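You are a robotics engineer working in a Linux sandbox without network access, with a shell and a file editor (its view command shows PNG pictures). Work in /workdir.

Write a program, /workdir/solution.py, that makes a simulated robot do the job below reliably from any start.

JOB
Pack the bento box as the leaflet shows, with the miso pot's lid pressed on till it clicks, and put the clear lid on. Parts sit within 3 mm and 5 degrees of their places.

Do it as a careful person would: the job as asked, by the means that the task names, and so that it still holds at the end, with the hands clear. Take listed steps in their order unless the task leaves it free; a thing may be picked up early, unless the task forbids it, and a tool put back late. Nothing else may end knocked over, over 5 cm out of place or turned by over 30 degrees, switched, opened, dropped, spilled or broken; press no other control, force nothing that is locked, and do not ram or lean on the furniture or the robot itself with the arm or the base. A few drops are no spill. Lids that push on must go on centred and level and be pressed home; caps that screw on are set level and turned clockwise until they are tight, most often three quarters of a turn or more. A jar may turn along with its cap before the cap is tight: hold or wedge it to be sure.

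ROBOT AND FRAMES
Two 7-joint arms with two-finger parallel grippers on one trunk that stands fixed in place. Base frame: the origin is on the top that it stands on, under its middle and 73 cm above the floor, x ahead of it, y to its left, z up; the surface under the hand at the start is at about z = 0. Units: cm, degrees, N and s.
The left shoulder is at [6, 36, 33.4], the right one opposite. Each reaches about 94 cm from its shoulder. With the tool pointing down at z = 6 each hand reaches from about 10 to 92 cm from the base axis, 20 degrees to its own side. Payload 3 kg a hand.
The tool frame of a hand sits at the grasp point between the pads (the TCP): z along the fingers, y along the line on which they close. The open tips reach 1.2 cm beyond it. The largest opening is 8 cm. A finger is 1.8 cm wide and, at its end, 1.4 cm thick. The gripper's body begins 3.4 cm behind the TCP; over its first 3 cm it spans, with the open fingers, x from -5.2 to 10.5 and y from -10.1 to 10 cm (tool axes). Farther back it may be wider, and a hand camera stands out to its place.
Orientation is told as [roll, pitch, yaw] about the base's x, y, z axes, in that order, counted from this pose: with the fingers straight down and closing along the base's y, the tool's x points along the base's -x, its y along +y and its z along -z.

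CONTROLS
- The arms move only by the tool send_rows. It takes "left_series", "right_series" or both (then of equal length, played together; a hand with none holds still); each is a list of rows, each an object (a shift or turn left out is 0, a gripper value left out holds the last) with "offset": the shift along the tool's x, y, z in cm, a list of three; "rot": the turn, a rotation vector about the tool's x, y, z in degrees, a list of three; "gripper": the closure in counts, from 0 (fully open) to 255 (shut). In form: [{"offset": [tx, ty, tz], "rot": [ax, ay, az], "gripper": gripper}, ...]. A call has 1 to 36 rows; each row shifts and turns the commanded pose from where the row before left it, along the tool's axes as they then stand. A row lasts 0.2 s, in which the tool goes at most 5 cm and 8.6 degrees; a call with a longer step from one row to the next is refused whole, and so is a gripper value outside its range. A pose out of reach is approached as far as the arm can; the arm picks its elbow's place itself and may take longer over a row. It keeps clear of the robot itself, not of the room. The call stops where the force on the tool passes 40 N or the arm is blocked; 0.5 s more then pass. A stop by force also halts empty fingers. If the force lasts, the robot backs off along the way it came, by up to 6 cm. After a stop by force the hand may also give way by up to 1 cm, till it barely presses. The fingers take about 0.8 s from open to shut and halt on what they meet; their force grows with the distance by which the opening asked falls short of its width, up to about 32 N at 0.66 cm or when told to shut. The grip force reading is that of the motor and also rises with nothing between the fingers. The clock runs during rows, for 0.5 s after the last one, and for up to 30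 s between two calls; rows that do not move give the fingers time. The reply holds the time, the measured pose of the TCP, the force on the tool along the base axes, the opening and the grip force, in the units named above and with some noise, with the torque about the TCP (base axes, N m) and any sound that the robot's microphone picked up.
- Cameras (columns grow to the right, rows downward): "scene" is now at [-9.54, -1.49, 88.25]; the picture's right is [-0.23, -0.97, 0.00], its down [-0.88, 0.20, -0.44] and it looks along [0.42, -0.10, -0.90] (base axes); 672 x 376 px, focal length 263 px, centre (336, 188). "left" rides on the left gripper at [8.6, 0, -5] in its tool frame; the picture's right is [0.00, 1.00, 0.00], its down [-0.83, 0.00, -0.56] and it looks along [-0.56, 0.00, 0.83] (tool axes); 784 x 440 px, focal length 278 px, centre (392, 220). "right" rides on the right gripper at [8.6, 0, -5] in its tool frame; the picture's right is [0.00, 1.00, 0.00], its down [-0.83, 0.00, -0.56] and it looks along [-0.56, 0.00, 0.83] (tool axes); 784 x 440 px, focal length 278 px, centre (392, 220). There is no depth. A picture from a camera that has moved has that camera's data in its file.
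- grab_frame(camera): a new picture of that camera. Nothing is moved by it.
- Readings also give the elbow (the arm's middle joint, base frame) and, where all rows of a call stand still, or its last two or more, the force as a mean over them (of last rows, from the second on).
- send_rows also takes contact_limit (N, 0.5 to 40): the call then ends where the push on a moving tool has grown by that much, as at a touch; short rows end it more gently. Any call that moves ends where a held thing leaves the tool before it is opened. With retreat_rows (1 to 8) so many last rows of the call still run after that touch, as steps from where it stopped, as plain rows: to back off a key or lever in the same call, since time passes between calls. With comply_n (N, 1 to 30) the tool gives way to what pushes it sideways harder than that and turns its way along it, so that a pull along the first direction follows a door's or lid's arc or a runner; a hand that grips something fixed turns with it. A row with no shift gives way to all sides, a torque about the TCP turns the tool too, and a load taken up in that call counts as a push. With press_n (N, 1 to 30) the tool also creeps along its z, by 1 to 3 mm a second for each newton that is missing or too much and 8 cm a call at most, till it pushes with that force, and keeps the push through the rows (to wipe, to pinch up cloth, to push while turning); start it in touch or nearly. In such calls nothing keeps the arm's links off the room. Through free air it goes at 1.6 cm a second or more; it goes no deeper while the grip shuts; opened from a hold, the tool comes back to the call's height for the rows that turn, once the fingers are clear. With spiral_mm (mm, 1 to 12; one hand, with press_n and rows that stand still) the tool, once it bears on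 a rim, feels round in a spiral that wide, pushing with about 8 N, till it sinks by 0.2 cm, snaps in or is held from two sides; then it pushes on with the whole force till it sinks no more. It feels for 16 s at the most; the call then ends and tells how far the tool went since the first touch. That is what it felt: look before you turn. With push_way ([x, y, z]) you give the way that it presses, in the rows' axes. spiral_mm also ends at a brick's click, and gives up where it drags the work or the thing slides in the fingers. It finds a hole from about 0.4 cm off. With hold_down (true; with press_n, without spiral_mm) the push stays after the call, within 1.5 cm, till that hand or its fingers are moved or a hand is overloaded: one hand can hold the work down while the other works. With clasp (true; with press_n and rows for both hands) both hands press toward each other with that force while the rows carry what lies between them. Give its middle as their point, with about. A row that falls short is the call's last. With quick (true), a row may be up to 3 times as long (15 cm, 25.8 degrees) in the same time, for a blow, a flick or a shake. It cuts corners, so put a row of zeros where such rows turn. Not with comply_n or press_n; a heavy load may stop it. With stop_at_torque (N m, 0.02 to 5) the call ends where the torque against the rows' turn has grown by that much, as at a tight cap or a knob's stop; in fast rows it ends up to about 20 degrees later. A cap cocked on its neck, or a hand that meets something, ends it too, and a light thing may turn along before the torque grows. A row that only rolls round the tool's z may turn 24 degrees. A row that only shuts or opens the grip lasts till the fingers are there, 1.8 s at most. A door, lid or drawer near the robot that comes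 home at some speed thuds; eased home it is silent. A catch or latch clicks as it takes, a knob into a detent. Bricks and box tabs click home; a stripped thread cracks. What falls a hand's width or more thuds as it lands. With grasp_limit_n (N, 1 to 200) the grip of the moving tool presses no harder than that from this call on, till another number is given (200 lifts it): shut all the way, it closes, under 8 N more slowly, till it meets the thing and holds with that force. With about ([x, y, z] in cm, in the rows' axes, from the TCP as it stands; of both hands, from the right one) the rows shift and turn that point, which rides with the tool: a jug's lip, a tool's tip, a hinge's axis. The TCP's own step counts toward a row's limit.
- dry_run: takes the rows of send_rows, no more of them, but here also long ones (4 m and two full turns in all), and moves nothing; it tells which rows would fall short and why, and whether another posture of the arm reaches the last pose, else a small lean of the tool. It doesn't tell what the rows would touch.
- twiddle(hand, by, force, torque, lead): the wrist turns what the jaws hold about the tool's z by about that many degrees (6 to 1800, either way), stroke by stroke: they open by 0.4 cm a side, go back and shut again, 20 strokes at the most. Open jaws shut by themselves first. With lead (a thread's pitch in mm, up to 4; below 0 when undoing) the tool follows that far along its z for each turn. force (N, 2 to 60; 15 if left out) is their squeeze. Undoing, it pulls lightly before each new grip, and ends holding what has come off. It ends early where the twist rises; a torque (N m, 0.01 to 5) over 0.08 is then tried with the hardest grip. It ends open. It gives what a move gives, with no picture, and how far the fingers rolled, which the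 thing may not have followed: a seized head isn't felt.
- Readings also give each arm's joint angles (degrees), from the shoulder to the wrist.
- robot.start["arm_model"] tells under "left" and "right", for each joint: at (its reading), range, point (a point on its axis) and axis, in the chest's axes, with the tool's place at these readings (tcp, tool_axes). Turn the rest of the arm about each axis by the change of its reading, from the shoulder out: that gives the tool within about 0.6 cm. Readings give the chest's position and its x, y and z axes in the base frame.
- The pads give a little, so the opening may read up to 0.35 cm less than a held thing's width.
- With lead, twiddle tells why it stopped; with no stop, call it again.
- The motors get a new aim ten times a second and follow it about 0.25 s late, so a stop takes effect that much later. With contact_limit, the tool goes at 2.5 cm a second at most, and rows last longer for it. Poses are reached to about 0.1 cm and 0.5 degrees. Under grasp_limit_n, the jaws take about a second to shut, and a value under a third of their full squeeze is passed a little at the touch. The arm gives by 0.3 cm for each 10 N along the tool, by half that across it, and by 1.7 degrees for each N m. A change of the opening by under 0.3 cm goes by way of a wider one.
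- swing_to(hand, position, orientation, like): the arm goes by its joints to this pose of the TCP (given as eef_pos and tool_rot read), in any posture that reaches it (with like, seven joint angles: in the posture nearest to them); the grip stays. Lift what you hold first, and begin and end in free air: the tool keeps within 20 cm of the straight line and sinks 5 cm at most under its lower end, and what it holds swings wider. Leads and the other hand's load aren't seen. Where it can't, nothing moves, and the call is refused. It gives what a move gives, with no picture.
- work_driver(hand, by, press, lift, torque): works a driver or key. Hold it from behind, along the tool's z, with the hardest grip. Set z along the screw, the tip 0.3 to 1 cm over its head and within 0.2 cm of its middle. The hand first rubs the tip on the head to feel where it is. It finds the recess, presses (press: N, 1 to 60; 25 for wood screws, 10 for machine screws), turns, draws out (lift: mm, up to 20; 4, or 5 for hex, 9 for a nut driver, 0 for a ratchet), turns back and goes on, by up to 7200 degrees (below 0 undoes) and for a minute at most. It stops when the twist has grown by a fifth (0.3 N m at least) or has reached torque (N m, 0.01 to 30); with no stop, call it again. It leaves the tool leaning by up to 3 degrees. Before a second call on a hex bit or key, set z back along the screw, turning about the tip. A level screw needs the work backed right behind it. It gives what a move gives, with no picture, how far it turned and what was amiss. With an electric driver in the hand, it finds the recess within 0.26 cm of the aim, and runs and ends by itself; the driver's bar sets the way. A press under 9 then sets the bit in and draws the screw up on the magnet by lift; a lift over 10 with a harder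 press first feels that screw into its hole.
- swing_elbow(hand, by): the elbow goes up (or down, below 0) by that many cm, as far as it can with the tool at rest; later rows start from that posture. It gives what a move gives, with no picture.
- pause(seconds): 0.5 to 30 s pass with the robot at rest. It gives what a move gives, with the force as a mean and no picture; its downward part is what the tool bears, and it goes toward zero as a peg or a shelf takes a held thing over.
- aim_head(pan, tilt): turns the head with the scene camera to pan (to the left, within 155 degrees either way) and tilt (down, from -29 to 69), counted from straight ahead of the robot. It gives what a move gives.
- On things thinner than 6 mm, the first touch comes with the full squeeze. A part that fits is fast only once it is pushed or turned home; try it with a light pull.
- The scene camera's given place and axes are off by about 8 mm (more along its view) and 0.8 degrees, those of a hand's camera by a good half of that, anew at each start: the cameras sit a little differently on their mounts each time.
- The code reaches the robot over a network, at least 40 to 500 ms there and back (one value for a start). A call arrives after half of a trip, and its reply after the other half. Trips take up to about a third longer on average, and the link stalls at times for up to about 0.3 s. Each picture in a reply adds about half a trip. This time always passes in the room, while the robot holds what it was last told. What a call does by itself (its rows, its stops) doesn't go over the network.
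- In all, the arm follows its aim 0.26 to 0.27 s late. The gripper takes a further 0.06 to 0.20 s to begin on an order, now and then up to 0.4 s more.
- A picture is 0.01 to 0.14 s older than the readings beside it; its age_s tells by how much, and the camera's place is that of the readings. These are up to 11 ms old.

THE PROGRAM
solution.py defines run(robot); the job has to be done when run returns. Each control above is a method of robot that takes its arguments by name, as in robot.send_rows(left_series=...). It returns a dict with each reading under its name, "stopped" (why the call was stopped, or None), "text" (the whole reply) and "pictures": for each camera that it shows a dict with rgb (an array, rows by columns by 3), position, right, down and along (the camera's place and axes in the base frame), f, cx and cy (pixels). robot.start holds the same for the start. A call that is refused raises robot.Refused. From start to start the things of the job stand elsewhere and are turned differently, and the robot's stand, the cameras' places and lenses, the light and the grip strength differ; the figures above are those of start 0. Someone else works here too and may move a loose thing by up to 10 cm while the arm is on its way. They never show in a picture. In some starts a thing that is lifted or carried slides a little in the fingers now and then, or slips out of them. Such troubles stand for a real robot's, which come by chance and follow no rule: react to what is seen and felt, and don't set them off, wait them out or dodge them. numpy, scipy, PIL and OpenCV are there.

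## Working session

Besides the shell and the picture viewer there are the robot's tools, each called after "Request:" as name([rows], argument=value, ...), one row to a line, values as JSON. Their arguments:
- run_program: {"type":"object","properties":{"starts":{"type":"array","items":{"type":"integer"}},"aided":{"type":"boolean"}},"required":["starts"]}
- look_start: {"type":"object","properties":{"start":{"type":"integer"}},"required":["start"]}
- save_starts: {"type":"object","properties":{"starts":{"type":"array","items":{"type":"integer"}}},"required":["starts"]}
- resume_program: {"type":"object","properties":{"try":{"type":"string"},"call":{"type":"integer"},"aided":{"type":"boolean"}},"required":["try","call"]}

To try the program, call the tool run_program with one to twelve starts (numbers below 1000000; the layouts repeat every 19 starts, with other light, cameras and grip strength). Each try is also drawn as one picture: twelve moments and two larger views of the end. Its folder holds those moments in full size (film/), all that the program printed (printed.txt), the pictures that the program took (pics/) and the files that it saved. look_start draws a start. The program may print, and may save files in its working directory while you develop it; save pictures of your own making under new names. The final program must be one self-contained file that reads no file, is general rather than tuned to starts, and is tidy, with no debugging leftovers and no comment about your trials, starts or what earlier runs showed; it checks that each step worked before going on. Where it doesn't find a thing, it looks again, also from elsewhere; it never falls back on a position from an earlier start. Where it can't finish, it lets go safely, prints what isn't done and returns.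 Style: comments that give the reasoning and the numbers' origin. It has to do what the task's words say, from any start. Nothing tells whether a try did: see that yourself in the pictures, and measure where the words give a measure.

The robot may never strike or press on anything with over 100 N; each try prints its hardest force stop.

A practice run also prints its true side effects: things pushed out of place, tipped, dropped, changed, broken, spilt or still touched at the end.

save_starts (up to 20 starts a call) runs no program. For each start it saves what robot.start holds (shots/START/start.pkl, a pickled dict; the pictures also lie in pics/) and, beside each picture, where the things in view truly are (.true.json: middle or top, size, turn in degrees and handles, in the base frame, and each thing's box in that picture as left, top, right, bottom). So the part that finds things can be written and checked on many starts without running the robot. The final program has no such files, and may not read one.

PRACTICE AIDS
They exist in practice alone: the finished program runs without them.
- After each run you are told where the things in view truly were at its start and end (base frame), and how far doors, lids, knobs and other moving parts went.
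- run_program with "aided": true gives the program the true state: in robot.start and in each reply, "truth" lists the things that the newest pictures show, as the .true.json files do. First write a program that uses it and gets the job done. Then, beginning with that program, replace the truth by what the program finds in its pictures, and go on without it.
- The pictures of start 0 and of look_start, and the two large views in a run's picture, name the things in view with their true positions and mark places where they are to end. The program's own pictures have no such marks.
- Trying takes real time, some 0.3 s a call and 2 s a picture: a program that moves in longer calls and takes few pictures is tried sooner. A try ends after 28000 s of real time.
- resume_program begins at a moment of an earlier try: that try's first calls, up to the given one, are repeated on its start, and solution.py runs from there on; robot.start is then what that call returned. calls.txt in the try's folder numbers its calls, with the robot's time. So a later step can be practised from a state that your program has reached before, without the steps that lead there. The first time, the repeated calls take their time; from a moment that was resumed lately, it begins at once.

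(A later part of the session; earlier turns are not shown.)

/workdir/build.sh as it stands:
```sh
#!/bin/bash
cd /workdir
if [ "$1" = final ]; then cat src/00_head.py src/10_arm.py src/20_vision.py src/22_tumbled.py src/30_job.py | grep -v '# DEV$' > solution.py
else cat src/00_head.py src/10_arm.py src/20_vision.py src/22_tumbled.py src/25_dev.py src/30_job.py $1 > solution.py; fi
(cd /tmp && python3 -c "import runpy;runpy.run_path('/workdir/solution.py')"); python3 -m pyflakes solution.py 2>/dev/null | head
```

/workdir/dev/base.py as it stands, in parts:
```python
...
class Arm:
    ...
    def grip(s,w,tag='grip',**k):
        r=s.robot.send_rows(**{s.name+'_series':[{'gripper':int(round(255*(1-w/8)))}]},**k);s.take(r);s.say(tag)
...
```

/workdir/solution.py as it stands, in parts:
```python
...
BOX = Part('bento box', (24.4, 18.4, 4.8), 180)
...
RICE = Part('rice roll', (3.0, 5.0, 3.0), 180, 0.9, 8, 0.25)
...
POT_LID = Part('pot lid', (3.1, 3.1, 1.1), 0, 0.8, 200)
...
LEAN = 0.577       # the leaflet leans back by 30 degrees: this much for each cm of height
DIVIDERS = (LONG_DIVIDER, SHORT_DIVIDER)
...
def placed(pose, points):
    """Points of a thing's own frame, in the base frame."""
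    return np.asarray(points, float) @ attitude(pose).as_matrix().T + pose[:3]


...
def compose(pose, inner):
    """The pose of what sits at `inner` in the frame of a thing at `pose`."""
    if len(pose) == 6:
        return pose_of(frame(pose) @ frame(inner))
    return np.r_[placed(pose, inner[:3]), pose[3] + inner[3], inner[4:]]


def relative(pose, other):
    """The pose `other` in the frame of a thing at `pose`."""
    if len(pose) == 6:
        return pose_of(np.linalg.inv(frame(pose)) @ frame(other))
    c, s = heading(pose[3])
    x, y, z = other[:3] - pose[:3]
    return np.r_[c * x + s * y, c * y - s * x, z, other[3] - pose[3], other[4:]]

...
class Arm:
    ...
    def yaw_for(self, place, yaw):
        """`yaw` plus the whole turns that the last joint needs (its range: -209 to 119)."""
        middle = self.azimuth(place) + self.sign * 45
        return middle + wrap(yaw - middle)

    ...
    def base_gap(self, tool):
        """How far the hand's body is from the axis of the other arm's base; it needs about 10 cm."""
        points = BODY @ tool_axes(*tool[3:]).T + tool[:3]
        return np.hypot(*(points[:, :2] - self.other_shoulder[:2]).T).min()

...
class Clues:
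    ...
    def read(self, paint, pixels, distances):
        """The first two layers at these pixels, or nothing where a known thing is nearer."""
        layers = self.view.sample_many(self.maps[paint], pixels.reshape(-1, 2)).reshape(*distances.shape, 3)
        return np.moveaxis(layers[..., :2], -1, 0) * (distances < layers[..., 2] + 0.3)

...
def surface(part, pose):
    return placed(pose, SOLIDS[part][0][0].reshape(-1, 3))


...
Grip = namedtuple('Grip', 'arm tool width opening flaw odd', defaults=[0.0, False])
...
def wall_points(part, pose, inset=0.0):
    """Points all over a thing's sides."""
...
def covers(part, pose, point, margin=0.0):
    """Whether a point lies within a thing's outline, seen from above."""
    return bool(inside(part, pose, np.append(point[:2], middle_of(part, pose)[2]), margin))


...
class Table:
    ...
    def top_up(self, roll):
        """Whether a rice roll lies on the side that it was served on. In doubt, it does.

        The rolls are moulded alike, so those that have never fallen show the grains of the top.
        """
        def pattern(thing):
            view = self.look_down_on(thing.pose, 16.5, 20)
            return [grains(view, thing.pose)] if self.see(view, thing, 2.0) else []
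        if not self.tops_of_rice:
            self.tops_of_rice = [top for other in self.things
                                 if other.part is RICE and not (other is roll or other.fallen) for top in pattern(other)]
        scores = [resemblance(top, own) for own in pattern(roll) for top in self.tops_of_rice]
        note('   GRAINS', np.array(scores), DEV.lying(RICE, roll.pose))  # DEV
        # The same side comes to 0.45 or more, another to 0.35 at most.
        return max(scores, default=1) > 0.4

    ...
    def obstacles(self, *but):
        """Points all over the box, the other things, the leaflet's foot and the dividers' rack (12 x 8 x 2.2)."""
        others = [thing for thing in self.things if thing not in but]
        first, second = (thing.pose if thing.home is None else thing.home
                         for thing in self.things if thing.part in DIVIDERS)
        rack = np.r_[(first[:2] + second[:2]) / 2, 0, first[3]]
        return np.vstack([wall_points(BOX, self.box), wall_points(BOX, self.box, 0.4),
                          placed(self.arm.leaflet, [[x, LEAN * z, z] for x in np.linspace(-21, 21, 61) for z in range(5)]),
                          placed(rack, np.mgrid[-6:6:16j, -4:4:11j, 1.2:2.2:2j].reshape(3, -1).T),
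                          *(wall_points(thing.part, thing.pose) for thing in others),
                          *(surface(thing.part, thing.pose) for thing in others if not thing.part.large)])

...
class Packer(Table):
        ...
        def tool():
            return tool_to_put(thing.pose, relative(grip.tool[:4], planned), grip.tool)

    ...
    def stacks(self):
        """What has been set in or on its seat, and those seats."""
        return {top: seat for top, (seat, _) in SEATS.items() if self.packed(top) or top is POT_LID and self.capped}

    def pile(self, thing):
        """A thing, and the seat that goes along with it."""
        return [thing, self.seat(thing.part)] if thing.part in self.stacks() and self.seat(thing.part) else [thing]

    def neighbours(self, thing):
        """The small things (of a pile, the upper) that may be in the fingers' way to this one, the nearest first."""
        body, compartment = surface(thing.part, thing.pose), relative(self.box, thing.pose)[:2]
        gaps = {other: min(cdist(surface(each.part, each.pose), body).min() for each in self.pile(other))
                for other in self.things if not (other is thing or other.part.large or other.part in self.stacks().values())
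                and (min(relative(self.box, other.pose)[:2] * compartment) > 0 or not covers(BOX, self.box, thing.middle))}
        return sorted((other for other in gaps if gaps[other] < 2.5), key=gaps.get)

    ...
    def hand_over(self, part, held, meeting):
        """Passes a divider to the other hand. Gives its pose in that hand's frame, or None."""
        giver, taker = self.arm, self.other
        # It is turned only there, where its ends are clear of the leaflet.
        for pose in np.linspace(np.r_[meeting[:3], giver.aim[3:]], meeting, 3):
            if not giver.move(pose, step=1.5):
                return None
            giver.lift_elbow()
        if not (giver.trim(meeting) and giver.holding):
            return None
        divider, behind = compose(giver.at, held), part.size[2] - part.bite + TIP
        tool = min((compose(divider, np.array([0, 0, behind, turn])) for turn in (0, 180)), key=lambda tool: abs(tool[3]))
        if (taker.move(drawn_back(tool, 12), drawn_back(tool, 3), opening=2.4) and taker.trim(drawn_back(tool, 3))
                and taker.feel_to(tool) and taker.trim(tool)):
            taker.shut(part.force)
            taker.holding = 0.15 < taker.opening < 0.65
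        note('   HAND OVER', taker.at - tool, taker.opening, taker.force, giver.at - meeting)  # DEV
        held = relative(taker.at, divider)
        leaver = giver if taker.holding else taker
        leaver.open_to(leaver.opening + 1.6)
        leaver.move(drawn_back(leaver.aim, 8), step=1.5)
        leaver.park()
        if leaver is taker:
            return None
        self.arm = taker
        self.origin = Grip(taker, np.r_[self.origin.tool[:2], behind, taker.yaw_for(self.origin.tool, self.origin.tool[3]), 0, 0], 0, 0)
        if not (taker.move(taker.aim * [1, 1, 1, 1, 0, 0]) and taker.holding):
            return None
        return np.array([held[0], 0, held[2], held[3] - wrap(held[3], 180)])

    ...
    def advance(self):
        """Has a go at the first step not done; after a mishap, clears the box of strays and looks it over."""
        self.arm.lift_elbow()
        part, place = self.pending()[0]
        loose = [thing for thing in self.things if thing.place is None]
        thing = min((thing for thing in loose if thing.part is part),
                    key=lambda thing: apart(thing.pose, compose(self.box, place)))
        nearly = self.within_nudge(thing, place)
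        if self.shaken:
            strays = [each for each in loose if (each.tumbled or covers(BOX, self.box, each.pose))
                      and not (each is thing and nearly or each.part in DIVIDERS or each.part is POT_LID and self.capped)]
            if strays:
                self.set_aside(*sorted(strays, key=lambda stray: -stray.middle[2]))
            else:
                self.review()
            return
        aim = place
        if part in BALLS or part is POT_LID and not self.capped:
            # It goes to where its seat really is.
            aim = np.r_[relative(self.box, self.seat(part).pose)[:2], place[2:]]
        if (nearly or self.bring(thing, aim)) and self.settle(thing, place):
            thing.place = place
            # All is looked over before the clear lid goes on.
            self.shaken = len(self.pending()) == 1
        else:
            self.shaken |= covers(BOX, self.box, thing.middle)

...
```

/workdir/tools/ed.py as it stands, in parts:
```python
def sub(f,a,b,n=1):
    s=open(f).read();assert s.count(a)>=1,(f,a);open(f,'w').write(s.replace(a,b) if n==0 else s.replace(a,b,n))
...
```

```bash
cd /workdir && ./build.sh final && awk 'length>120 {print FILENAME": "FNR": "length": "$0}' solution.py; wc -l solution.py; cat /tmp/t2.py; echo ------; cat /tmp/t5.py; echo -----; cat /tmp/v4.py; echo -----; cat tools/exp_div.py; cat tools/ed.py
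```

```text
solution.py: 1081: 122:             inward = step[:, ::-1] * [1, -1] * (side[on] * np.maximum(slack * view.focal / distance, 1) / length)[:, None]
solution.py: 1694: 121:                                  if other.part is RICE and not (other is roll or other.fallen) for top in pattern(other)]
solution.py: 1746: 123:                           placed(self.arm.leaflet, [[x, LEAN * z, z] for x in np.linspace(-21, 21, 61) for z in range(5)]),
solution.py: 1899: 122:         return (grip.flaw + 150 * misses + 60 * (arm.side == 'left') + 2 * abs(tool[4]) - 30 * (grip.opening - grip.width)
solution.py: 2171: 124:                 for other in self.things if not (other is thing or other.part.large or other.part in self.stacks().values())
solution.py: 2172: 123:                 and (min(relative(self.box, other.pose)[:2] * compartment) > 0 or not covers(BOX, self.box, thing.middle))}
solution.py: 2219: 121:         """(shift, flaw) for slides towards the nearest places where the hand, 20 cm wide, has room to grip a divider."""
solution.py: 2348: 121:         """The tool's pose that holds a divider out with its top edge towards the other arm; each hand rolls half way."""
solution.py: 2368: 122:         tool = min((compose(divider, np.array([0, 0, behind, turn])) for turn in (0, 180)), key=lambda tool: abs(tool[3]))
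solution.py: 2381: 136:         self.origin = Grip(taker, np.r_[self.origin.tool[:2], behind, taker.yaw_for(self.origin.tool, self.origin.tool[3]), 0, 0], 0, 0)
solution.py: 2692: 122:                       and not (each is thing and nearly or each.part in DIVIDERS or each.part is POT_LID and self.capped)]
2738 solution.py
import runpy,numpy as np,pickle,os,re,glob,time,sys
os.chdir('/tmp')
M=runpy.run_path('/workdir/solution.py');globals().update({k:v for k,v in M.items() if k[:2]!='__'})
class R: start=pickle.load(open(glob.glob('/workdir/shots/*/start.pkl')[0],'rb'))
PARTS={p.name:p for p,_ in LEAFLET}
def load(run,k):
    run='/workdir/runs/'+run
    L=pickle.load(open(run+'/log.pkl','rb'));l=L[k] if isinstance(k,int) else k(L)
    P=Packer(R);P.box=l['box'];P.things=[Thing(PARTS[n],p) for n,p in l['things']];P.arm=P.arms['right']
    first=[x for x in L if len(x['things'])==16][0]
    for t in P.things:
        if t.part in DIVIDERS: t.home=[p for n,p in first['things'] if n==t.part.name][0]
        if not t.tumbled and covers(BOX,P.box,t.pose):
            for part,place in LEAFLET:
                if part is t.part and apart(compose(P.box,np.array(place,float)),t.pose)<.6: t.place=np.array(place,float)
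    m=[x for x in open(run+'/notes.txt') if x.startswith('leaflet')][-1]
    for a in P.arms.values(): a.leaflet=np.array(re.search(r'\[(.*?)\]',m)[1].split(),float)
    return P
if __name__=='__main__':
    P=load('041_start32',lambda L:[x for x in L if len(x['things'])==16][0])
    t=[t for t in P.things if t.part is LONG_DIVIDER][0]
    t0=time.time();w=sorted(P.direct_ways(t,compose(P.box,np.array([0,0,.5,0]))),key=lambda w:P.effort(*w))
    print([(x[0].arm.side,x[0].tool,round(P.effort(*x))) for x in w[:3] if P.effort(*x)<1e9],time.time()-t0)
    for run,part in (('041_start34',TOMATO),('041_start35',MEATBALL),('041_start36',ORANGE_CUP)):
        P=load(run,-1);t=[t for t in P.things if t.part is part][0]
        print(run,relative(P.box,t.pose),[(o.part.name,relative(P.box,o.pose)[:2]) for o in P.neighbours(t)],[p.name for p,_ in P.pending()][:2])
        t0=time.time();w=sorted(P.drags(t),key=lambda w:P.effort(*w))
        print(len(w),[(x[0].arm.side,x[0].tool,(x[1]-x[0].tool)[:2],round(P.effort(*x))) for x in w[:2] if P.effort(*x)<1e9],time.time()-t0)
        t0=time.time();print('grips',[len(list(P.any_grips(a,t) if t.tumbled else P.grips(a,t,(0,-10,-18,-25,-31,15,30,40),part.bite))) for a in P.arms.values()],time.time()-t0)
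        for o in P.neighbours(t): print('  ',o.part.name,[(g.tool[2:],g.opening) for g in P.grips(P.arm,o,(0,),o.part.bite)][:2])
------
import sys,json;sys.argv=['x']
exec(open('/tmp/t2.py').read().split("if __name__")[0])
from PIL import Image
def view_at(run,k):
    run='/workdir/runs/'+run;L=pickle.load(open(run+'/log.pkl','rb'));l=L[k]
    fs=sorted((f for f in glob.glob(run+'/pics/*.png') if not os.path.basename(f).startswith('000')),key=lambda f:int(os.path.basename(f).split('_')[0]))
    f=fs[k];j=json.load(open(f[:-3]+'json'));j['rgb']=np.array(Image.open(f).convert('RGB'))
    v=View(j,l['at'][:3],l['mount'],l['opening']);v.balance(table_colour(v,l['colour']));return v,f
if __name__=='__main__':
  for k in (27,):
    P=load('051_start122',k);v,f=view_at('051_start122',k);print(f)
    t=min((t for t in P.things if t.part is RICE),key=lambda t:t.pose[1])
    P.look_from=lambda *a,**k:v
    S=P.free_spots(t);print(len(S),np.array(S)[:,:3].tolist())
    W=P.fetching_ways(t);print(len(W),[(w[0].arm.side,round(P.effort(*w)) if P.effort(*w)<1e9 else None) for w in W])
    im=cv2.imread(f)
    for s in S: cv2.circle(im,tuple(v.project(s[:3]).astype(int)),3,(0,0,255),-1)
    cv2.imwrite('/workdir/view/m.png',im)
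-----
import sys,glob,cv2,numpy as np,os
ims=[]
for r,k in (('055_start105',15),('055_start106',15),('055_start110',int(sys.argv[1]))):
    f=sorted((f for f in glob.glob('/workdir/runs/%s/pics/*.png'%r) if not os.path.basename(f).startswith('000')),key=lambda f:int(os.path.basename(f).split('_')[0]))
    ims.append(np.hstack([cv2.imread(f[k+i])[:330,190:600] for i in range(4)]))
cv2.imwrite('/workdir/view/m.png',np.vstack(ims))
-----


class Dropper(Packer):
    def carry(self, part, held, place, put):
        arm, rng = self.arm, self.rng
        first = part not in self.done
        self.done.add(part)
        if not first or part not in DIVIDERS: return super().carry(part, held, place, put)
        height = RIM + 1.3 - held[2]
        self.lift(height)
        tool = tool_to_put(compose(self.box, place), held, put)
        rows = arm._rows(arm.route(arm.aim, raised(tool, height), height), 1.5, 6.5)
        k = int(len(rows) * rng.uniform(0.05, 0.95)) + 1
        poses = [p.copy() for _, p in rows[:k + 3]]
        if k > 1: arm.move(*poses[:k - 1], step=1.6)
        arm.holding = False
        note('   INJECT', part.name, arm.at)
        arm.move(*(poses[k - 1:] or [arm.aim]), step=1.6, opening=min(arm.opening + 1.0, 8))
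        return None

    def advance(self):
        if self.pending()[0][0] not in DIVIDERS: raise Trouble('dividers are in')
        super().advance()


def run(robot):
    seed = int(abs(sum(robot.start['right_wrist_force']) * 1000 + robot.start['left_eef_pos'][0] * 100 + robot.start['right_eef_pos'][1]*100))
    robot = DEV.wrap(robot)
    packer = Dropper(robot); packer.rng = np.random.default_rng(seed); packer.done = set()
    for stage in (packer.pack, packer.withdraw):
        try:
            stage()
        except Exception as trouble:
            note(traceback.format_exc())
            print('Stopped:', trouble)
def sub(f,a,b,n=1):
    s=open(f).read();assert s.count(a)>=1,(f,a);open(f,'w').write(s.replace(a,b) if n==0 else s.replace(a,b,n))
def between(f,a,b,new):
    s=open(f).read();i=s.index(a);j=s.index(b,i) if b else len(s);open(f,'w').write(s[:i]+new+s[j:])
T='/workdir/src/22_tumbled.py'
H,A,V,J,D=['/workdir/src/%s.py'%n for n in ('00_head','10_arm','20_vision','30_job','25_dev')]
```

```bash
cd /workdir && cat > /tmp/e1.py <<'EOF'
exec(open('/workdir/tools/ed.py').read())
sub(T,"""            inward = step[:, ::-1] * [1, -1] * (side[on] * np.maximum(slack * view.focal / distance, 1) / length)[:, None]
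""","""            margin = np.maximum(slack * view.focal / distance, 1)
            inward = step[:, ::-1] * [1, -1] * (side[on] * margin / length)[:, None]
""")
sub(J,"""            self.tops_of_rice = [top for other in self.things
                                 if other.part is RICE and not (other is roll or other.fallen) for top in pattern(other)]
""","""            others = [other for other in self.things if other.part is RICE and not (other is roll or other.fallen)]
            self.tops_of_rice = [top for other in others for top in pattern(other)]
""")
sub(J,"""        return np.vstack([wall_points(BOX, self.box), wall_points(BOX, self.box, 0.4),
                          placed(self.arm.leaflet, [[x, LEAN * z, z] for x in np.linspace(-21, 21, 61) for z in range(5)]),
""","""        foot = [[x, LEAN * z, z] for x in np.linspace(-21, 21, 61) for z in range(5)]
        return np.vstack([wall_points(BOX, self.box), wall_points(BOX, self.box, 0.4), placed(self.arm.leaflet, foot),
""")
sub(J,"""        return (grip.flaw + 150 * misses + 60 * (arm.side == 'left') + 2 * abs(tool[4]) - 30 * (grip.opening - grip.width)
                + 60 * max(0, 2 - ease) + 30 * max(0, 11.5 - arm.base_gap(tool))
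""","""        return (grip.flaw + 150 * misses + 60 * (arm.side == 'left') + 2 * abs(tool[4])
                - 30 * (grip.opening - grip.width) + 60 * max(0, 2 - ease) + 30 * max(0, 11.5 - arm.base_gap(tool))
""")
sub(J,"""        gaps = {other: min(cdist(surface(each.part, each.pose), body).min() for each in self.pile(other))
                for other in self.things if not (other is thing or other.part.large or other.part in self.stacks().values())
                and (min(relative(self.box, other.pose)[:2] * compartment) > 0 or not covers(BOX, self.box, thing.middle))}
""","""        others = [other for other in self.things
                  if not (other is thing or other.part.large or other.part in self.stacks().values())]
        if covers(BOX, self.box, thing.middle):
            others = [other for other in others if min(relative(self.box, other.pose)[:2] * compartment) > 0]
        gaps = {other: min(cdist(surface(each.part, each.pose), body).min() for each in self.pile(other))
                for other in others}
""")
sub(J,'''        """(shift, flaw) for slides towards the nearest places where the hand, 20 cm wide, has room to grip a divider."""
''','''        """(shift, flaw) for slides to the nearest places where the hand, 20 cm wide, has room to grip a divider."""
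''')
sub(J,'''        """The tool's pose that holds a divider out with its top edge towards the other arm; each hand rolls half way."""
''','''        """The tool's pose that holds a divider's top edge out to the other arm; each hand rolls half way."""
''')
sub(J,"""        tool = min((compose(divider, np.array([0, 0, behind, turn])) for turn in (0, 180)), key=lambda tool: abs(tool[3]))
""","""        tool = min((compose(divider, np.array([0, 0, behind, turn])) for turn in (0, 180)),
                   key=lambda tool: abs(tool[3]))
""")
sub(J,"""        self.arm = taker
        self.origin = Grip(taker, np.r_[self.origin.tool[:2], behind, taker.yaw_for(self.origin.tool, self.origin.tool[3]), 0, 0], 0, 0)
""","""        self.arm, spot = taker, self.origin.tool
        self.origin = Grip(taker, np.r_[spot[:2], behind, taker.yaw_for(spot, spot[3]), 0, 0], 0, 0)
""")
sub(J,"""            strays = [each for each in loose if (each.tumbled or covers(BOX, self.box, each.pose))
                      and not (each is thing and nearly or each.part in DIVIDERS or each.part is POT_LID and self.capped)]
""","""            strays = [each for each in loose if (each.tumbled or covers(BOX, self.box, each.pose))
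                      and not (each is thing and nearly or each.part in DIVIDERS
                               or each.part is POT_LID and self.capped)]
""")
EOF
python3 /tmp/e1.py && ./build.sh final && awk 'length>120 {print FILENAME": "FNR": "length": "$0}' solution.py; grep -n "DEV\|note(" solution.py | head; cp -r src /tmp/src_056
```

```text
(no output)
```

Request:
run_program(starts=[146,147,148,149,150,151,152,153,154,155,156,158])

```text
start 146: the program ran to its end; ended at 973 s after 582 calls; force stops 0; side effects: none; picture: runs/056_start146/film.png
truly, at the start (base frame, cm): bento box middle [25.7, -4.0, 2.4], turned -82.0 degrees; long divider middle [49.1, -33.5, 2.9], turned -90.0 degrees; short divider middle [45.5, -33.5, 2.9], turned -90.0 degrees; rice roll middle [34.1, 32.0, 2.3], turned -99.0 degrees; rice roll middle [33.1, 25.6, 2.3], turned -99.0 degrees; rice roll middle [32.0, 19.1, 2.3], turned -99.0 degrees; omelette slice middle [25.0, 26.8, 2.0], turned -99.0 degrees; omelette slice middle [23.9, 20.4, 2.0], turned -99.0 degrees; sushi roll middle [17.7, 28.0, 2.1], turned -99.0 degrees; sushi roll middle [16.7, 21.6, 2.1], turned -99.0 degrees; cherry tomato middle [18.8, 34.6, 2.1], turned -99.0 degrees; meatball middle [26.0, 33.5, 2.2], turned -99.0 degrees; green side cup middle [46.0, 11.9, 1.0], turned -84.0 degrees; orange side cup middle [48.6, -0.6, 1.0], turned -90.0 degrees; miso pot middle [41.9, -7.6, 1.3], turned -74.0 degrees; bento lid middle [27.1, -35.4, 1.7], turned -120.0 degrees
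truly, at the end (base frame, cm): bento box middle [25.3, -4.7, 2.4], turned -83.0 degrees; long divider middle [25.3, -4.7, 2.4], turned -83.0 degrees; short divider middle [25.3, -4.7, 2.4], turned -173.0 degrees; rice roll middle [29.7, -1.7, 2.0], turned -82.0 degrees; rice roll middle [29.1, 1.7, 2.0], turned -82.0 degrees; rice roll middle [28.7, 5.5, 2.0], turned -82.0 degrees; omelette slice middle [20.5, -1.6, 1.7], turned -82.0 degrees; omelette slice middle [20.0, 3.0, 1.7], turned -82.0 degrees; sushi roll middle [21.7, -11.4, 1.8], turned -82.0 degrees; sushi roll middle [21.2, -7.6, 1.8], turned -83.0 degrees; cherry tomato middle [30.2, -7.3, 2.2], turned -136.0 degrees; meatball middle [30.9, -12.6, 2.3], turned -137.0 degrees; green side cup middle [30.3, -7.4, 1.5], turned -91.0 degrees; orange side cup middle [30.9, -12.7, 1.5], turned -7.0 degrees; miso pot middle [22.1, -14.9, 1.8], turned -82.0 degrees; bento lid middle [25.3, -4.7, 5.5], turned -83.0 degrees

start 147: the program ran to its end; ended at 971 s after 621 calls; force stops 0; side effects: none; picture: runs/056_start147/film.png
truly, at the start (base frame, cm): bento box middle [25.6, -3.5, 2.4], turned -83.0 degrees; long divider middle [48.9, -34.9, 2.9], turned -91.0 degrees; short divider middle [45.3, -34.9, 2.9], turned -91.0 degrees; rice roll middle [35.3, 32.6, 2.3], turned -95.0 degrees; rice roll middle [34.8, 26.1, 2.3], turned -95.0 degrees; rice roll middle [34.2, 19.6, 2.3], turned -95.0 degrees; omelette slice middle [26.6, 26.8, 2.0], turned -95.0 degrees; omelette slice middle [26.0, 20.3, 2.0], turned -95.0 degrees; sushi roll middle [19.3, 27.5, 2.1], turned -95.0 degrees; sushi roll middle [18.8, 21.0, 2.1], turned -95.0 degrees; cherry tomato middle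 [19.9, 34.1, 2.1], turned -95.0 degrees; meatball middle [27.2, 33.5, 2.2], turned -95.0 degrees; green side cup middle [47.2, 7.0, 1.0], turned -108.0 degrees; orange side cup middle [45.4, -3.5, 1.0], turned -57.0 degrees; miso pot middle [40.6, -10.5, 1.3], turned -101.0 degrees; bento lid middle [26.8, -37.4, 1.7], turned -115.0 degrees
truly, at the end (base frame, cm): bento box middle [25.8, -3.9, 2.4], turned -82.0 degrees; long divider middle [25.7, -3.9, 2.4], turned -82.0 degrees; short divider middle [25.8, -3.9, 2.4], turned -172.0 degrees; rice roll middle [29.9, -0.9, 2.0], turned -82.0 degrees; rice roll middle [29.4, 2.7, 2.0], turned -82.0 degrees; rice roll middle [29.0, 6.3, 2.0], turned -82.0 degrees; omelette slice middle [20.9, -1.0, 1.7], turned -82.0 degrees; omelette slice middle [20.3, 3.8, 1.7], turned -83.0 degrees; sushi roll middle [22.2, -10.4, 1.8], turned -83.0 degrees; sushi roll middle [21.7, -6.9, 1.8], turned -81.0 degrees; cherry tomato middle [30.7, -6.7, 2.2], turned -111.0 degrees; meatball middle [31.3, -11.8, 2.3], turned -117.0 degrees; green side cup middle [30.7, -6.7, 1.5], turned -37.0 degrees; orange side cup middle [31.3, -11.9, 1.5], turned -94.0 degrees; miso pot middle [22.6, -14.1, 1.8], turned -153.0 degrees; bento lid middle [25.7, -4.0, 5.5], turned -82.0 degrees

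start 148: the program ran to its end; ended at 589 s after 462 calls; force stops 0; side effects: none; picture: runs/056_start148/film.png
truly, at the start (base frame, cm): bento box middle [31.4, -0.4, 2.4], turned -92.0 degrees; long divider middle [49.6, -38.5, 2.9], turned -84.0 degrees; short divider middle [46.0, -38.8, 2.9], turned -84.0 degrees; rice roll middle [42.3, 32.0, 2.3], turned -89.0 degrees; rice roll middle [42.4, 25.5, 2.3], turned -89.0 degrees; rice roll middle [42.5, 19.0, 2.3], turned -89.0 degrees; omelette slice middle [34.2, 25.4, 2.0], turned -89.0 degrees; omelette slice middle [34.3, 18.9, 2.0], turned -89.0 degrees; sushi roll middle [26.9, 25.3, 2.1], turned -89.0 degrees; sushi roll middle [27.0, 18.8, 2.1], turned -89.0 degrees; cherry tomato middle [26.8, 32.0, 2.1], turned -89.0 degrees; meatball middle [34.1, 32.1, 2.2], turned -89.0 degrees; green side cup middle [47.6, 7.7, 1.0], turned -76.0 degrees; orange side cup middle [47.3, -2.2, 1.0], turned -61.0 degrees; miso pot middle [48.0, -10.7, 1.3], turned -86.0 degrees; bento lid middle [30.0, -37.1, 1.7], turned -88.0 degrees
truly, at the end (base frame, cm): bento box middle [31.2, -0.9, 2.4], turned -92.0 degrees; long divider middle [31.3, -0.8, 2.4], turned -92.0 degrees; short divider middle [31.2, -0.9, 2.4], turned -2.0 degrees; rice roll middle [35.9, 1.4, 2.0], turned -91.0 degrees; rice roll middle [36.0, 5.0, 2.0], turned -91.0 degrees; rice roll middle [36.0, 8.6, 2.0], turned -91.0 degrees; omelette slice middle [26.9, 2.9, 1.7], turned -92.0 degrees; omelette slice middle [27.0, 7.6, 1.7], turned -92.0 degrees; sushi roll middle [26.6, -6.7, 1.8], turned -92.0 degrees; sushi roll middle [26.7, -3.1, 1.8], turned -92.0 degrees; meatball middle [35.6, -9.7, 2.3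], turned -90.0 degrees; green side cup middle [35.6, -4.3, 1.5], turned -17.0 degrees; orange side cup middle [35.5, -9.7, 1.5], turned -17.0 degrees; miso pot middle [26.6, -10.3, 1.8], turned -28.0 degrees; bento lid middle [31.2, -0.8, 5.5], turned -91.0 degrees; pot lid middle [26.6, -10.3, 3.1], turned 102.0 degrees

start 149: the program ran to its end; ended at 885 s after 559 calls; force stops 0; side effects: none; picture: runs/056_start149/film.png
truly, at the start (base frame, cm): bento box middle [30.0, -3.3, 2.4], turned -85.0 degrees; long divider middle [49.7, -36.4, 2.9], turned -92.0 degrees; short divider middle [46.1, -36.3, 2.9], turned -92.0 degrees; rice roll middle [39.1, 27.8, 2.3], turned -125.0 degrees; rice roll middle [35.4, 22.5, 2.3], turned -125.0 degrees; rice roll middle [31.6, 17.2, 2.3], turned -125.0 degrees; omelette slice middle [28.6, 27.2, 2.0], turned -125.0 degrees; omelette slice middle [24.9, 21.8, 2.0], turned -125.0 degrees; sushi roll middle [22.6, 31.3, 2.1], turned -125.0 degrees; sushi roll middle [18.9, 26.0, 2.1], turned -125.0 degrees; cherry tomato middle [26.4, 36.9, 2.1], turned -125.0 degrees; meatball middle [32.4, 32.7, 2.2], turned -125.0 degrees; green side cup middle [46.5, 7.0, 1.0], turned -81.0 degrees; orange side cup middle [45.2, -0.7, 1.0], turned -91.0 degrees; miso pot middle [46.4, -10.3, 1.3], turned -82.0 degrees; bento lid middle [29.5, -31.9, 1.7], turned -98.0 degrees
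truly, at the end (base frame, cm): bento box middle [30.3, -3.7, 2.4], turned -85.0 degrees; long divider middle [30.3, -3.7, 2.4], turned -85.0 degrees; short divider middle [30.3, -3.7, 2.4], turned -175.0 degrees; rice roll middle [34.6, -0.9, 2.0], turned -85.0 degrees; rice roll middle [34.3, 2.6, 2.0], turned -85.0 degrees; rice roll middle [33.9, 6.3, 2.0], turned -85.0 degrees; omelette slice middle [25.5, -0.4, 1.7], turned -84.0 degrees; omelette slice middle [25.2, 4.1, 1.7], turned -85.0 degrees; sushi roll middle [26.4, -10.0, 1.8], turned -85.0 degrees; sushi roll middle [26.1, -6.4, 1.8], turned -85.0 degrees; cherry tomato middle [35.2, -6.5, 2.2], turned -164.0 degrees; meatball middle [35.5, -12.0, 2.3], turned -120.0 degrees; green side cup middle [35.2, -6.6, 1.5], turned -2.0 degrees; orange side cup middle [35.6, -12.0, 1.5], turned -27.0 degrees; miso pot middle [26.8, -13.7, 1.8], turned -1.0 degrees; bento lid middle [30.3, -3.8, 5.5], turned -85.0 degrees

start 150: the program ran to its end; ended at 1901 s after 1371 calls; force stops 0; side effects: none; picture: runs/056_start150/film.png
truly, at the start (base frame, cm): bento box middle [30.6, -14.2, 2.4], turned -92.0 degrees; long divider middle [52.1, -47.1, 2.9], turned -120.0 degrees; short divider middle [48.9, -45.3, 2.9], turned -120.0 degrees; rice roll middle [32.5, 20.5, 2.3], turned -103.0 degrees; rice roll middle [31.0, 14.1, 2.3], turned -103.0 degrees; rice roll middle [29.6, 7.8, 2.3], turned -103.0 degrees; omelette slice middle [23.0, 16.0, 2.0], turned -103.0 degrees; omelette slice middle [21.6, 9.6, 2.0], turned -103.0 degrees; sushi roll middle [15.9, 17.6, 2.1], turned -103.0 degrees; sushi roll middle [14.5, 11.3, 2.1], turned -103.0 degrees; cherry tomato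 middle [17.4, 24.1, 2.1], turned -103.0 degrees; meatball middle [24.5, 22.5, 2.2], turned -103.0 degrees; green side cup middle [45.2, -2.9, 1.0], turned -93.0 degrees; orange side cup middle [45.3, -10.8, 1.0], turned -103.0 degrees; miso pot middle [43.7, -19.8, 1.3], turned -66.0 degrees; bento lid middle [30.2, -44.9, 1.7], turned -90.0 degrees
truly, at the end (base frame, cm): bento box middle [30.4, -14.4, 2.4], turned -91.0 degrees; long divider middle [30.5, -14.4, 2.4], turned -91.0 degrees; short divider middle [30.4, -14.4, 2.4], turned 179.0 degrees; rice roll middle [35.0, -12.1, 2.0], turned -91.0 degrees; rice roll middle [35.0, -8.5, 2.0], turned -91.0 degrees; rice roll middle [35.0, -4.8, 2.0], turned -91.0 degrees; omelette slice middle [26.0, -10.7, 1.7], turned -91.0 degrees; omelette slice middle [26.0, -6.0, 1.7], turned -91.0 degrees; sushi roll middle [25.9, -20.3, 1.8], turned -90.0 degrees; sushi roll middle [26.0, -16.9, 1.8], turned -88.0 degrees; cherry tomato middle [34.8, -17.6, 2.2], turned -149.0 degrees; meatball middle [34.8, -23.1, 2.2], turned -82.0 degrees; green side cup middle [34.8, -17.7, 1.5], turned -49.0 degrees; orange side cup middle [35.0, -23.2, 1.5], turned -38.0 degrees; miso pot middle [25.9, -24.0, 1.8], turned -6.0 degrees; bento lid middle [30.4, -14.3, 5.5], turned -91.0 degrees

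start 151: the program ran to its end; ended at 734 s after 537 calls; force stops 0; side effects: none; picture: runs/056_start151/film.png
truly, at the start (base frame, cm): bento box middle [28.2, -4.8, 2.4], turned -86.0 degrees; long divider middle [48.8, -37.4, 2.9], turned -96.0 degrees; short divider middle [45.2, -37.0, 2.9], turned -96.0 degrees; rice roll middle [33.3, 28.0, 2.3], turned -98.0 degrees; rice roll middle [32.4, 21.6, 2.3], turned -98.0 degrees; rice roll middle [31.4, 15.2, 2.3], turned -98.0 degrees; omelette slice middle [24.2, 22.8, 2.0], turned -98.0 degrees; omelette slice middle [23.3, 16.3, 2.0], turned -98.0 degrees; sushi roll middle [17.0, 23.8, 2.1], turned -98.0 degrees; sushi roll middle [16.1, 17.4, 2.1], turned -98.0 degrees; cherry tomato middle [18.0, 30.5, 2.1], turned -98.0 degrees; meatball middle [25.2, 29.4, 2.2], turned -98.0 degrees; green side cup middle [44.6, 9.4, 1.0], turned -69.0 degrees; orange side cup middle [47.4, -3.3, 1.0], turned -85.0 degrees; miso pot middle [49.1, -10.6, 1.3], turned -73.0 degrees; bento lid middle [29.7, -34.1, 1.7], turned -85.0 degrees
truly, at the end (base frame, cm): bento box middle [28.2, -5.2, 2.4], turned -86.0 degrees; long divider middle [28.2, -5.1, 2.4], turned -86.0 degrees; short divider middle [28.2, -5.2, 2.4], turned -176.0 degrees; rice roll middle [32.5, -2.4, 2.0], turned -86.0 degrees; rice roll middle [32.3, 1.2, 2.0], turned -86.0 degrees; rice roll middle [32.0, 4.7, 2.0], turned -86.0 degrees; omelette slice middle [23.5, -1.8, 1.7], turned -86.0 degrees; omelette slice middle [23.2, 2.8, 1.7], turned -86.0 degrees; sushi roll middle [24.3, -11.5, 1.8], turned -87.0 degrees; sushi roll middle [23.9, -7.8, 1.8], turned -85.0 degrees; cherry tomato middle [32.9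, -8.1, 2.2], turned -140.0 degrees; meatball middle [33.3, -13.4, 2.3], turned -124.0 degrees; green side cup middle [32.9, -8.1, 1.5], turned -65.0 degrees; orange side cup middle [33.3, -13.5, 1.5], turned -17.0 degrees; miso pot middle [24.5, -15.1, 1.8], turned -144.0 degrees; bento lid middle [28.2, -5.2, 5.5], turned -86.0 degrees

start 152: the program ran to its end; ended at 840 s after 509 calls; force stops 0; side effects: none; picture: runs/056_start152/film.png
truly, at the start (base frame, cm): bento box middle [30.8, -8.9, 2.4], turned -89.0 degrees; long divider middle [47.5, -44.8, 2.9], turned -118.0 degrees; short divider middle [44.4, -43.1, 2.9], turned -118.0 degrees; rice roll middle [29.2, 25.2, 2.3], turned -84.0 degrees; rice roll middle [29.9, 18.7, 2.3], turned -84.0 degrees; rice roll middle [30.7, 12.2, 2.3], turned -84.0 degrees; omelette slice middle [21.8, 17.8, 2.0], turned -84.0 degrees; omelette slice middle [22.5, 11.3, 2.0], turned -84.0 degrees; sushi roll middle [14.5, 17.0, 2.1], turned -84.0 degrees; sushi roll middle [15.3, 10.5, 2.1], turned -84.0 degrees; cherry tomato middle [13.8, 23.6, 2.1], turned -84.0 degrees; meatball middle [21.0, 24.4, 2.2], turned -84.0 degrees; green side cup middle [41.4, 9.4, 1.0], turned -74.0 degrees; orange side cup middle [44.4, -5.3, 1.0], turned -86.0 degrees; miso pot middle [41.4, -25.3, 1.3], turned -78.0 degrees; bento lid middle [23.9, -36.9, 1.7], turned -93.0 degrees
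truly, at the end (base frame, cm): bento box middle [30.4, -9.3, 2.4], turned -88.0 degrees; long divider middle [30.4, -9.2, 2.4], turned -88.0 degrees; short divider middle [30.4, -9.2, 2.4], turned -178.0 degrees; rice roll middle [34.9, -6.8, 2.0], turned -86.0 degrees; rice roll middle [34.7, -3.1, 2.0], turned -87.0 degrees; rice roll middle [34.6, 0.6, 2.0], turned -88.0 degrees; omelette slice middle [25.8, -5.8, 1.7], turned -88.0 degrees; omelette slice middle [25.7, -1.1, 1.7], turned -88.0 degrees; sushi roll middle [26.2, -15.5, 1.8], turned -88.0 degrees; sushi roll middle [26.0, -11.8, 1.8], turned -89.0 degrees; cherry tomato middle [34.9, -12.4, 2.2], turned -79.0 degrees; meatball middle [35.3, -17.9, 2.3], turned -96.0 degrees; green side cup middle [35.0, -12.4, 1.5], turned -72.0 degrees; orange side cup middle [35.3, -17.9, 1.5], turned -39.0 degrees; miso pot middle [26.4, -19.2, 1.8], turned -76.0 degrees; bento lid middle [30.4, -9.4, 5.5], turned -88.0 degrees

start 153: the program ran to its end; ended at 750 s after 500 calls; force stops 0; side effects: none; picture: runs/056_start153/film.png
truly, at the start (base frame, cm): bento box middle [28.5, -3.8, 2.4], turned -86.0 degrees; long divider middle [48.8, -35.5, 2.9], turned -87.0 degrees; short divider middle [45.2, -35.7, 2.9], turned -87.0 degrees; rice roll middle [33.4, 29.7, 2.3], turned -88.0 degrees; rice roll middle [33.7, 23.2, 2.3], turned -88.0 degrees; rice roll middle [33.9, 16.7, 2.3], turned -88.0 degrees; omelette slice middle [25.5, 22.9, 2.0], turned -88.0 degrees; omelette slice middle [25.7, 16.4, 2.0], turned -88.0 degrees; sushi roll middle [18.2, 22.6, 2.1], turned -88.0 degrees; sushi roll middle [18.4, 16.1, 2.1], turned -88.0 degrees; cherry tomato middle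 [17.9, 29.3, 2.1], turned -88.0 degrees; meatball middle [25.2, 29.6, 2.2], turned -88.0 degrees; green side cup middle [46.0, 10.1, 1.0], turned -107.0 degrees; orange side cup middle [47.3, 0.0, 1.0], turned -81.0 degrees; miso pot middle [46.9, -9.5, 1.3], turned -103.0 degrees; bento lid middle [27.6, -35.9, 1.7], turned -97.0 degrees
truly, at the end (base frame, cm): bento box middle [28.6, -4.3, 2.4], turned -86.0 degrees; long divider middle [28.5, -4.3, 2.4], turned -86.0 degrees; short divider middle [28.5, -4.3, 2.4], turned -176.0 degrees; rice roll middle [32.8, -1.6, 2.0], turned -85.0 degrees; rice roll middle [32.6, 1.9, 2.0], turned -86.0 degrees; rice roll middle [32.4, 5.5, 2.0], turned -86.0 degrees; omelette slice middle [23.9, -0.9, 1.7], turned -86.0 degrees; omelette slice middle [23.5, 3.6, 1.7], turned -86.0 degrees; sushi roll middle [24.6, -10.7, 1.8], turned -85.0 degrees; sushi roll middle [24.3, -7.1, 1.8], turned -88.0 degrees; cherry tomato middle [33.2, -7.3, 2.2], turned -81.0 degrees; meatball middle [33.6, -12.8, 2.3], turned -114.0 degrees; green side cup middle [33.2, -7.3, 1.5], turned -148.0 degrees; orange side cup middle [33.6, -12.7, 1.5], turned -17.0 degrees; miso pot middle [24.8, -14.3, 1.8], turned -160.0 degrees; bento lid middle [28.6, -4.4, 5.5], turned -86.0 degrees

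start 154: the program ran to its end; ended at 1116 s after 729 calls; force stops 0; side effects: none; picture: runs/056_start154/film.png
truly, at the start (base frame, cm): bento box middle [31.4, -4.9, 2.4], turned -87.0 degrees; long divider middle [46.1, -37.3, 2.9], turned -102.0 degrees; short divider middle [42.6, -36.6, 2.9], turned -102.0 degrees; rice roll middle [31.3, 28.4, 2.3], turned -88.0 degrees; rice roll middle [31.5, 21.9, 2.3], turned -88.0 degrees; rice roll middle [31.7, 15.4, 2.3], turned -88.0 degrees; omelette slice middle [23.3, 21.7, 2.0], turned -88.0 degrees; omelette slice middle [23.5, 15.2, 2.0], turned -88.0 degrees; sushi roll middle [16.0, 21.5, 2.1], turned -88.0 degrees; sushi roll middle [16.2, 15.0, 2.1], turned -88.0 degrees; cherry tomato middle [15.8, 28.1, 2.1], turned -88.0 degrees; meatball middle [23.1, 28.4, 2.2], turned -88.0 degrees; green side cup middle [48.5, 7.6, 1.0], turned -66.0 degrees; orange side cup middle [49.9, -2.5, 1.0], turned -88.0 degrees; miso pot middle [45.9, -8.7, 1.3], turned -104.0 degrees; bento lid middle [27.7, -34.2, 1.7], turned -90.0 degrees
truly, at the end (base frame, cm): bento box middle [31.4, -5.4, 2.4], turned -87.0 degrees; long divider middle [31.4, -5.4, 2.4], turned -87.0 degrees; short divider middle [31.4, -5.4, 2.4], turned -177.0 degrees; rice roll middle [35.8, -2.8, 2.0], turned -87.0 degrees; rice roll middle [35.6, 0.8, 2.0], turned -87.0 degrees; rice roll middle [35.4, 4.4, 2.0], turned -87.0 degrees; omelette slice middle [26.7, -2.0, 1.7], turned -87.0 degrees; omelette slice middle [26.5, 2.8, 1.7], turned -87.0 degrees; sushi roll middle [27.3, -11.6, 1.8], turned -87.0 degrees; sushi roll middle [26.9, -8.1, 1.8], turned -87.0 degrees; cherry tomato middle [36.0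, -8.3, 2.2], turned -130.0 degrees; meatball middle [36.3, -14.0, 2.2], turned -41.0 degrees; green side cup middle [36.0, -8.3, 1.5], turned -4.0 degrees; orange side cup middle [36.3, -13.9, 1.5], turned -1.0 degrees; miso pot middle [27.4, -15.2, 1.8], turned -71.0 degrees; bento lid middle [31.4, -5.3, 5.5], turned -87.0 degrees

start 155: the program ran to its end; ended at 788 s after 484 calls; force stops 0; side effects: none; picture: runs/056_start155/film.png
truly, at the start (base frame, cm): bento box middle [30.7, -3.3, 2.4], turned -86.0 degrees; long divider middle [47.6, -39.0, 2.9], turned -93.0 degrees; short divider middle [44.0, -38.9, 2.9], turned -93.0 degrees; rice roll middle [40.5, 29.1, 2.3], turned -103.0 degrees; rice roll middle [39.0, 22.7, 2.3], turned -103.0 degrees; rice roll middle [37.6, 16.4, 2.3], turned -103.0 degrees; omelette slice middle [31.0, 24.6, 2.0], turned -103.0 degrees; omelette slice middle [29.6, 18.3, 2.0], turned -103.0 degrees; sushi roll middle [23.9, 26.2, 2.1], turned -103.0 degrees; sushi roll middle [22.5, 19.9, 2.1], turned -103.0 degrees; cherry tomato middle [25.5, 32.8, 2.1], turned -103.0 degrees; meatball middle [32.6, 31.1, 2.2], turned -103.0 degrees; green side cup middle [45.7, 7.0, 1.0], turned -93.0 degrees; orange side cup middle [45.1, -0.6, 1.0], turned -87.0 degrees; miso pot middle [47.7, -8.2, 1.3], turned -91.0 degrees; bento lid middle [26.8, -31.9, 1.7], turned -90.0 degrees
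truly, at the end (base frame, cm): bento box middle [31.0, -3.8, 2.4], turned -86.0 degrees; long divider middle [31.0, -3.7, 2.4], turned -86.0 degrees; short divider middle [31.0, -3.7, 2.4], turned -176.0 degrees; rice roll middle [35.4, -1.1, 2.0], turned -86.0 degrees; rice roll middle [35.1, 2.6, 2.0], turned -86.0 degrees; rice roll middle [34.7, 6.3, 2.0], turned -86.0 degrees; omelette slice middle [26.4, -0.4, 1.7], turned -86.0 degrees; omelette slice middle [26.1, 4.2, 1.7], turned -86.0 degrees; sushi roll middle [27.1, -10.0, 1.8], turned -85.0 degrees; sushi roll middle [26.8, -6.4, 1.8], turned -86.0 degrees; cherry tomato middle [35.9, -6.7, 2.2], turned -143.0 degrees; meatball middle [36.1, -12.0, 2.3], turned -99.0 degrees; green side cup middle [35.7, -6.8, 1.5], turned -29.0 degrees; orange side cup middle [36.0, -12.1, 1.5], turned -24.0 degrees; bento lid middle [31.0, -3.8, 5.5], turned -86.0 degrees; pot lid middle [27.3, -13.6, 3.1], turned 57.0 degrees

start 156: the program ran to its end; ended at 745 s after 480 calls; force stops 0; side effects: none; picture: runs/056_start156/film.png
truly, at the start (base frame, cm): bento box middle [31.1, -4.3, 2.4], turned -93.0 degrees; long divider middle [50.0, -36.3, 2.9], turned -85.0 degrees; short divider middle [46.4, -36.7, 2.9], turned -85.0 degrees; rice roll middle [40.7, 28.6, 2.3], turned -115.0 degrees; rice roll middle [37.9, 22.7, 2.3], turned -115.0 degrees; rice roll middle [35.2, 16.8, 2.3], turned -115.0 degrees; omelette slice middle [30.5, 26.2, 2.0], turned -115.0 degrees; omelette slice middle [27.7, 20.3, 2.0], turned -115.0 degrees; sushi roll middle [23.9, 29.2, 2.1], turned -115.0 degrees; sushi roll middle [21.1, 23.3, 2.1], turned -115.0 degrees; cherry tomato middle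 [26.7, 35.3, 2.1], turned -115.0 degrees; meatball middle [33.3, 32.2, 2.2], turned -115.0 degrees; green side cup middle [47.4, 6.0, 1.0], turned -79.0 degrees; orange side cup middle [48.4, -1.1, 1.0], turned -88.0 degrees; miso pot middle [44.6, -7.3, 1.3], turned -86.0 degrees; bento lid middle [29.3, -34.6, 1.7], turned -85.0 degrees
truly, at the end (base frame, cm): bento box middle [30.6, -4.9, 2.4], turned -92.0 degrees; long divider middle [30.6, -4.9, 2.4], turned -92.0 degrees; short divider middle [30.6, -4.9, 2.4], turned -2.0 degrees; rice roll middle [35.2, -2.7, 2.0], turned -92.0 degrees; rice roll middle [35.4, 0.9, 2.0], turned -92.0 degrees; rice roll middle [35.5, 4.6, 2.0], turned -92.0 degrees; omelette slice middle [26.2, -1.1, 1.7], turned -92.0 degrees; omelette slice middle [26.4, 3.6, 1.7], turned -92.0 degrees; sushi roll middle [25.9, -10.8, 1.8], turned -94.0 degrees; sushi roll middle [26.0, -7.1, 1.8], turned -92.0 degrees; cherry tomato middle [34.8, -8.2, 2.2], turned -71.0 degrees; meatball middle [34.8, -13.7, 2.3], turned -117.0 degrees; green side cup middle [34.9, -8.3, 1.5], turned -36.0 degrees; orange side cup middle [34.7, -13.7, 1.5], turned -33.0 degrees; miso pot middle [25.7, -14.4, 1.8], turned -44.0 degrees; bento lid middle [30.6, -5.0, 5.5], turned -92.0 degrees

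start 158: the program ran to its end; ended at 863 s after 527 calls; force stops 0; side effects: none; picture: runs/056_start158/film.png
truly, at the start (base frame, cm): bento box middle [30.4, -2.0, 2.4], turned -86.0 degrees; long divider middle [54.0, -33.3, 2.9], turned -121.0 degrees; short divider middle [50.9, -31.5, 2.9], turned -121.0 degrees; rice roll middle [38.4, 34.1, 2.3], turned -76.0 degrees; rice roll middle [40.0, 27.8, 2.3], turned -76.0 degrees; rice roll middle [41.6, 21.5, 2.3], turned -76.0 degrees; omelette slice middle [32.1, 25.8, 2.0], turned -76.0 degrees; omelette slice middle [33.7, 19.5, 2.0], turned -76.0 degrees; sushi roll middle [25.0, 24.0, 2.1], turned -76.0 degrees; sushi roll middle [26.6, 17.7, 2.1], turned -76.0 degrees; cherry tomato middle [23.3, 30.4, 2.1], turned -76.0 degrees; meatball middle [30.4, 32.3, 2.2], turned -76.0 degrees; green side cup middle [45.3, 8.2, 1.0], turned -96.0 degrees; orange side cup middle [46.7, -2.8, 1.0], turned -92.0 degrees; miso pot middle [46.9, -8.8, 1.3], turned -77.0 degrees; bento lid middle [27.1, -31.8, 1.7], turned -111.0 degrees
truly, at the end (base frame, cm): bento box middle [30.2, -2.6, 2.4], turned -86.0 degrees; long divider middle [30.2, -2.6, 2.4], turned -86.0 degrees; short divider middle [30.2, -2.6, 2.4], turned -176.0 degrees; rice roll middle [34.6, 0.2, 2.0], turned -86.0 degrees; rice roll middle [34.3, 3.7, 2.0], turned -86.0 degrees; rice roll middle [34.1, 7.3, 2.0], turned -87.0 degrees; omelette slice middle [25.5, 0.9, 1.7], turned -86.0 degrees; omelette slice middle [25.2, 5.5, 1.7], turned -86.0 degrees; sushi roll middle [26.0, -8.8, 1.8], turned -87.0 degrees; sushi roll middle [25.8, -5.3, 1.8], turned -85.0 degrees; cherry tomato middle [34.9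, -5.5, 2.2], turned -117.0 degrees; meatball middle [35.2, -10.9, 2.3], turned -71.0 degrees; green side cup middle [34.9, -5.5, 1.5], turned -32.0 degrees; orange side cup middle [35.3, -11.0, 1.5], turned -29.0 degrees; miso pot middle [26.4, -12.4, 1.8], turned 2.0 degrees; bento lid middle [30.2, -2.6, 5.5], turned -86.0 degrees
```

```bash
cd /workdir && ls runs/056_start150 && cat tools/sum.sh; ls tools; for r in runs/056_*; do echo $r $(cat $r/printed.txt | head -3 | cut -c1-150); done
```

```text
calls.txt
film
film.png
pics
printed.txt
solution.py
#!/bin/bash
# one-screen summary of a batch: events and worst true errors at the review
for d in /workdir/runs/$1_start*; do echo "== $(basename $d) $(cat $d/printed.txt 2>/dev/null | head -3) $(grep -c leant $d/trace.txt | grep -v '^0$' | sed 's/^/LEANT /')"
python3 - $d <<'P'
import sys,re,numpy as np,itertools
N=open(sys.argv[1]+'/notes.txt').read().split('\n');part='';ev=[];rev=False;res=[]
for n in N:
    if n.startswith('BRING'): part=n[6:].split(' [')[0];side=re.search(r'(left|right)',n)[1][0];ev.append((part,side,[]))
    if n.startswith('REVIEW'): rev=True;res=[];ev.append(('REV','',[]))
    for k in ('HAND OVER','DRAG','LOST','MISSED','BLOCKED','PUT BACK','NO NUDGE','NUDGE','PINCH','FIND','lid touch','aside 0.','aside -','   no ','passed its limit','RIGHTING','Traceback'):
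        if k in n and ev: ev[-1][2].append(k.strip());break
    m=re.match(r'RESULT (.+?) (\[.*)?true \[(.*?)\] tilt (\d+)',n)
    if m and rev: v=[float(x) for x in m[3].split()];res.append((m[1].split()[0],round(float(np.hypot(*v[:2])),2),abs(v[3]),int(m[4])))
def short(e): return ','.join(k+('x%d'%n if (n:=len(list(g)))>1 else '') for k,g in itertools.groupby(e))
L=['%s(%s) %s'%(p.split()[0],s,short(e)) for p,s,e in ev if e and set(e)-{'lid touch','NUDGE','RIGHTING','no'} or e.count('lid touch')>1]
print('  ','; '.join(k+(' X%d'%n if (n:=len(list(g)))>1 else '') for k,g in itertools.groupby(L))[:900])
if res: print('   worst',[r[:2] for r in sorted(res,key=lambda r:-r[1])[:3]],'turn',max(r[2] for r in res),'tilts',[(r[0],r[3]) for r in res if r[3]>2])
P
done
ba.py
ball.py
brief.sh
cover.py
drops.py
ed.py
elbow.py
evalfit.py
exp_div.py
exp_rec.py
exp_rice.py
exp_rice2.py
geo.py
kin.py
last.py
mont.py
rec.sh
runlog.py
state.py
sum.sh
vis.py
vis2.py
runs/056_start146
runs/056_start147
runs/056_start148
runs/056_start149
runs/056_start150
runs/056_start151
runs/056_start152
runs/056_start153
runs/056_start154
runs/056_start155
runs/056_start156
runs/056_start158
```

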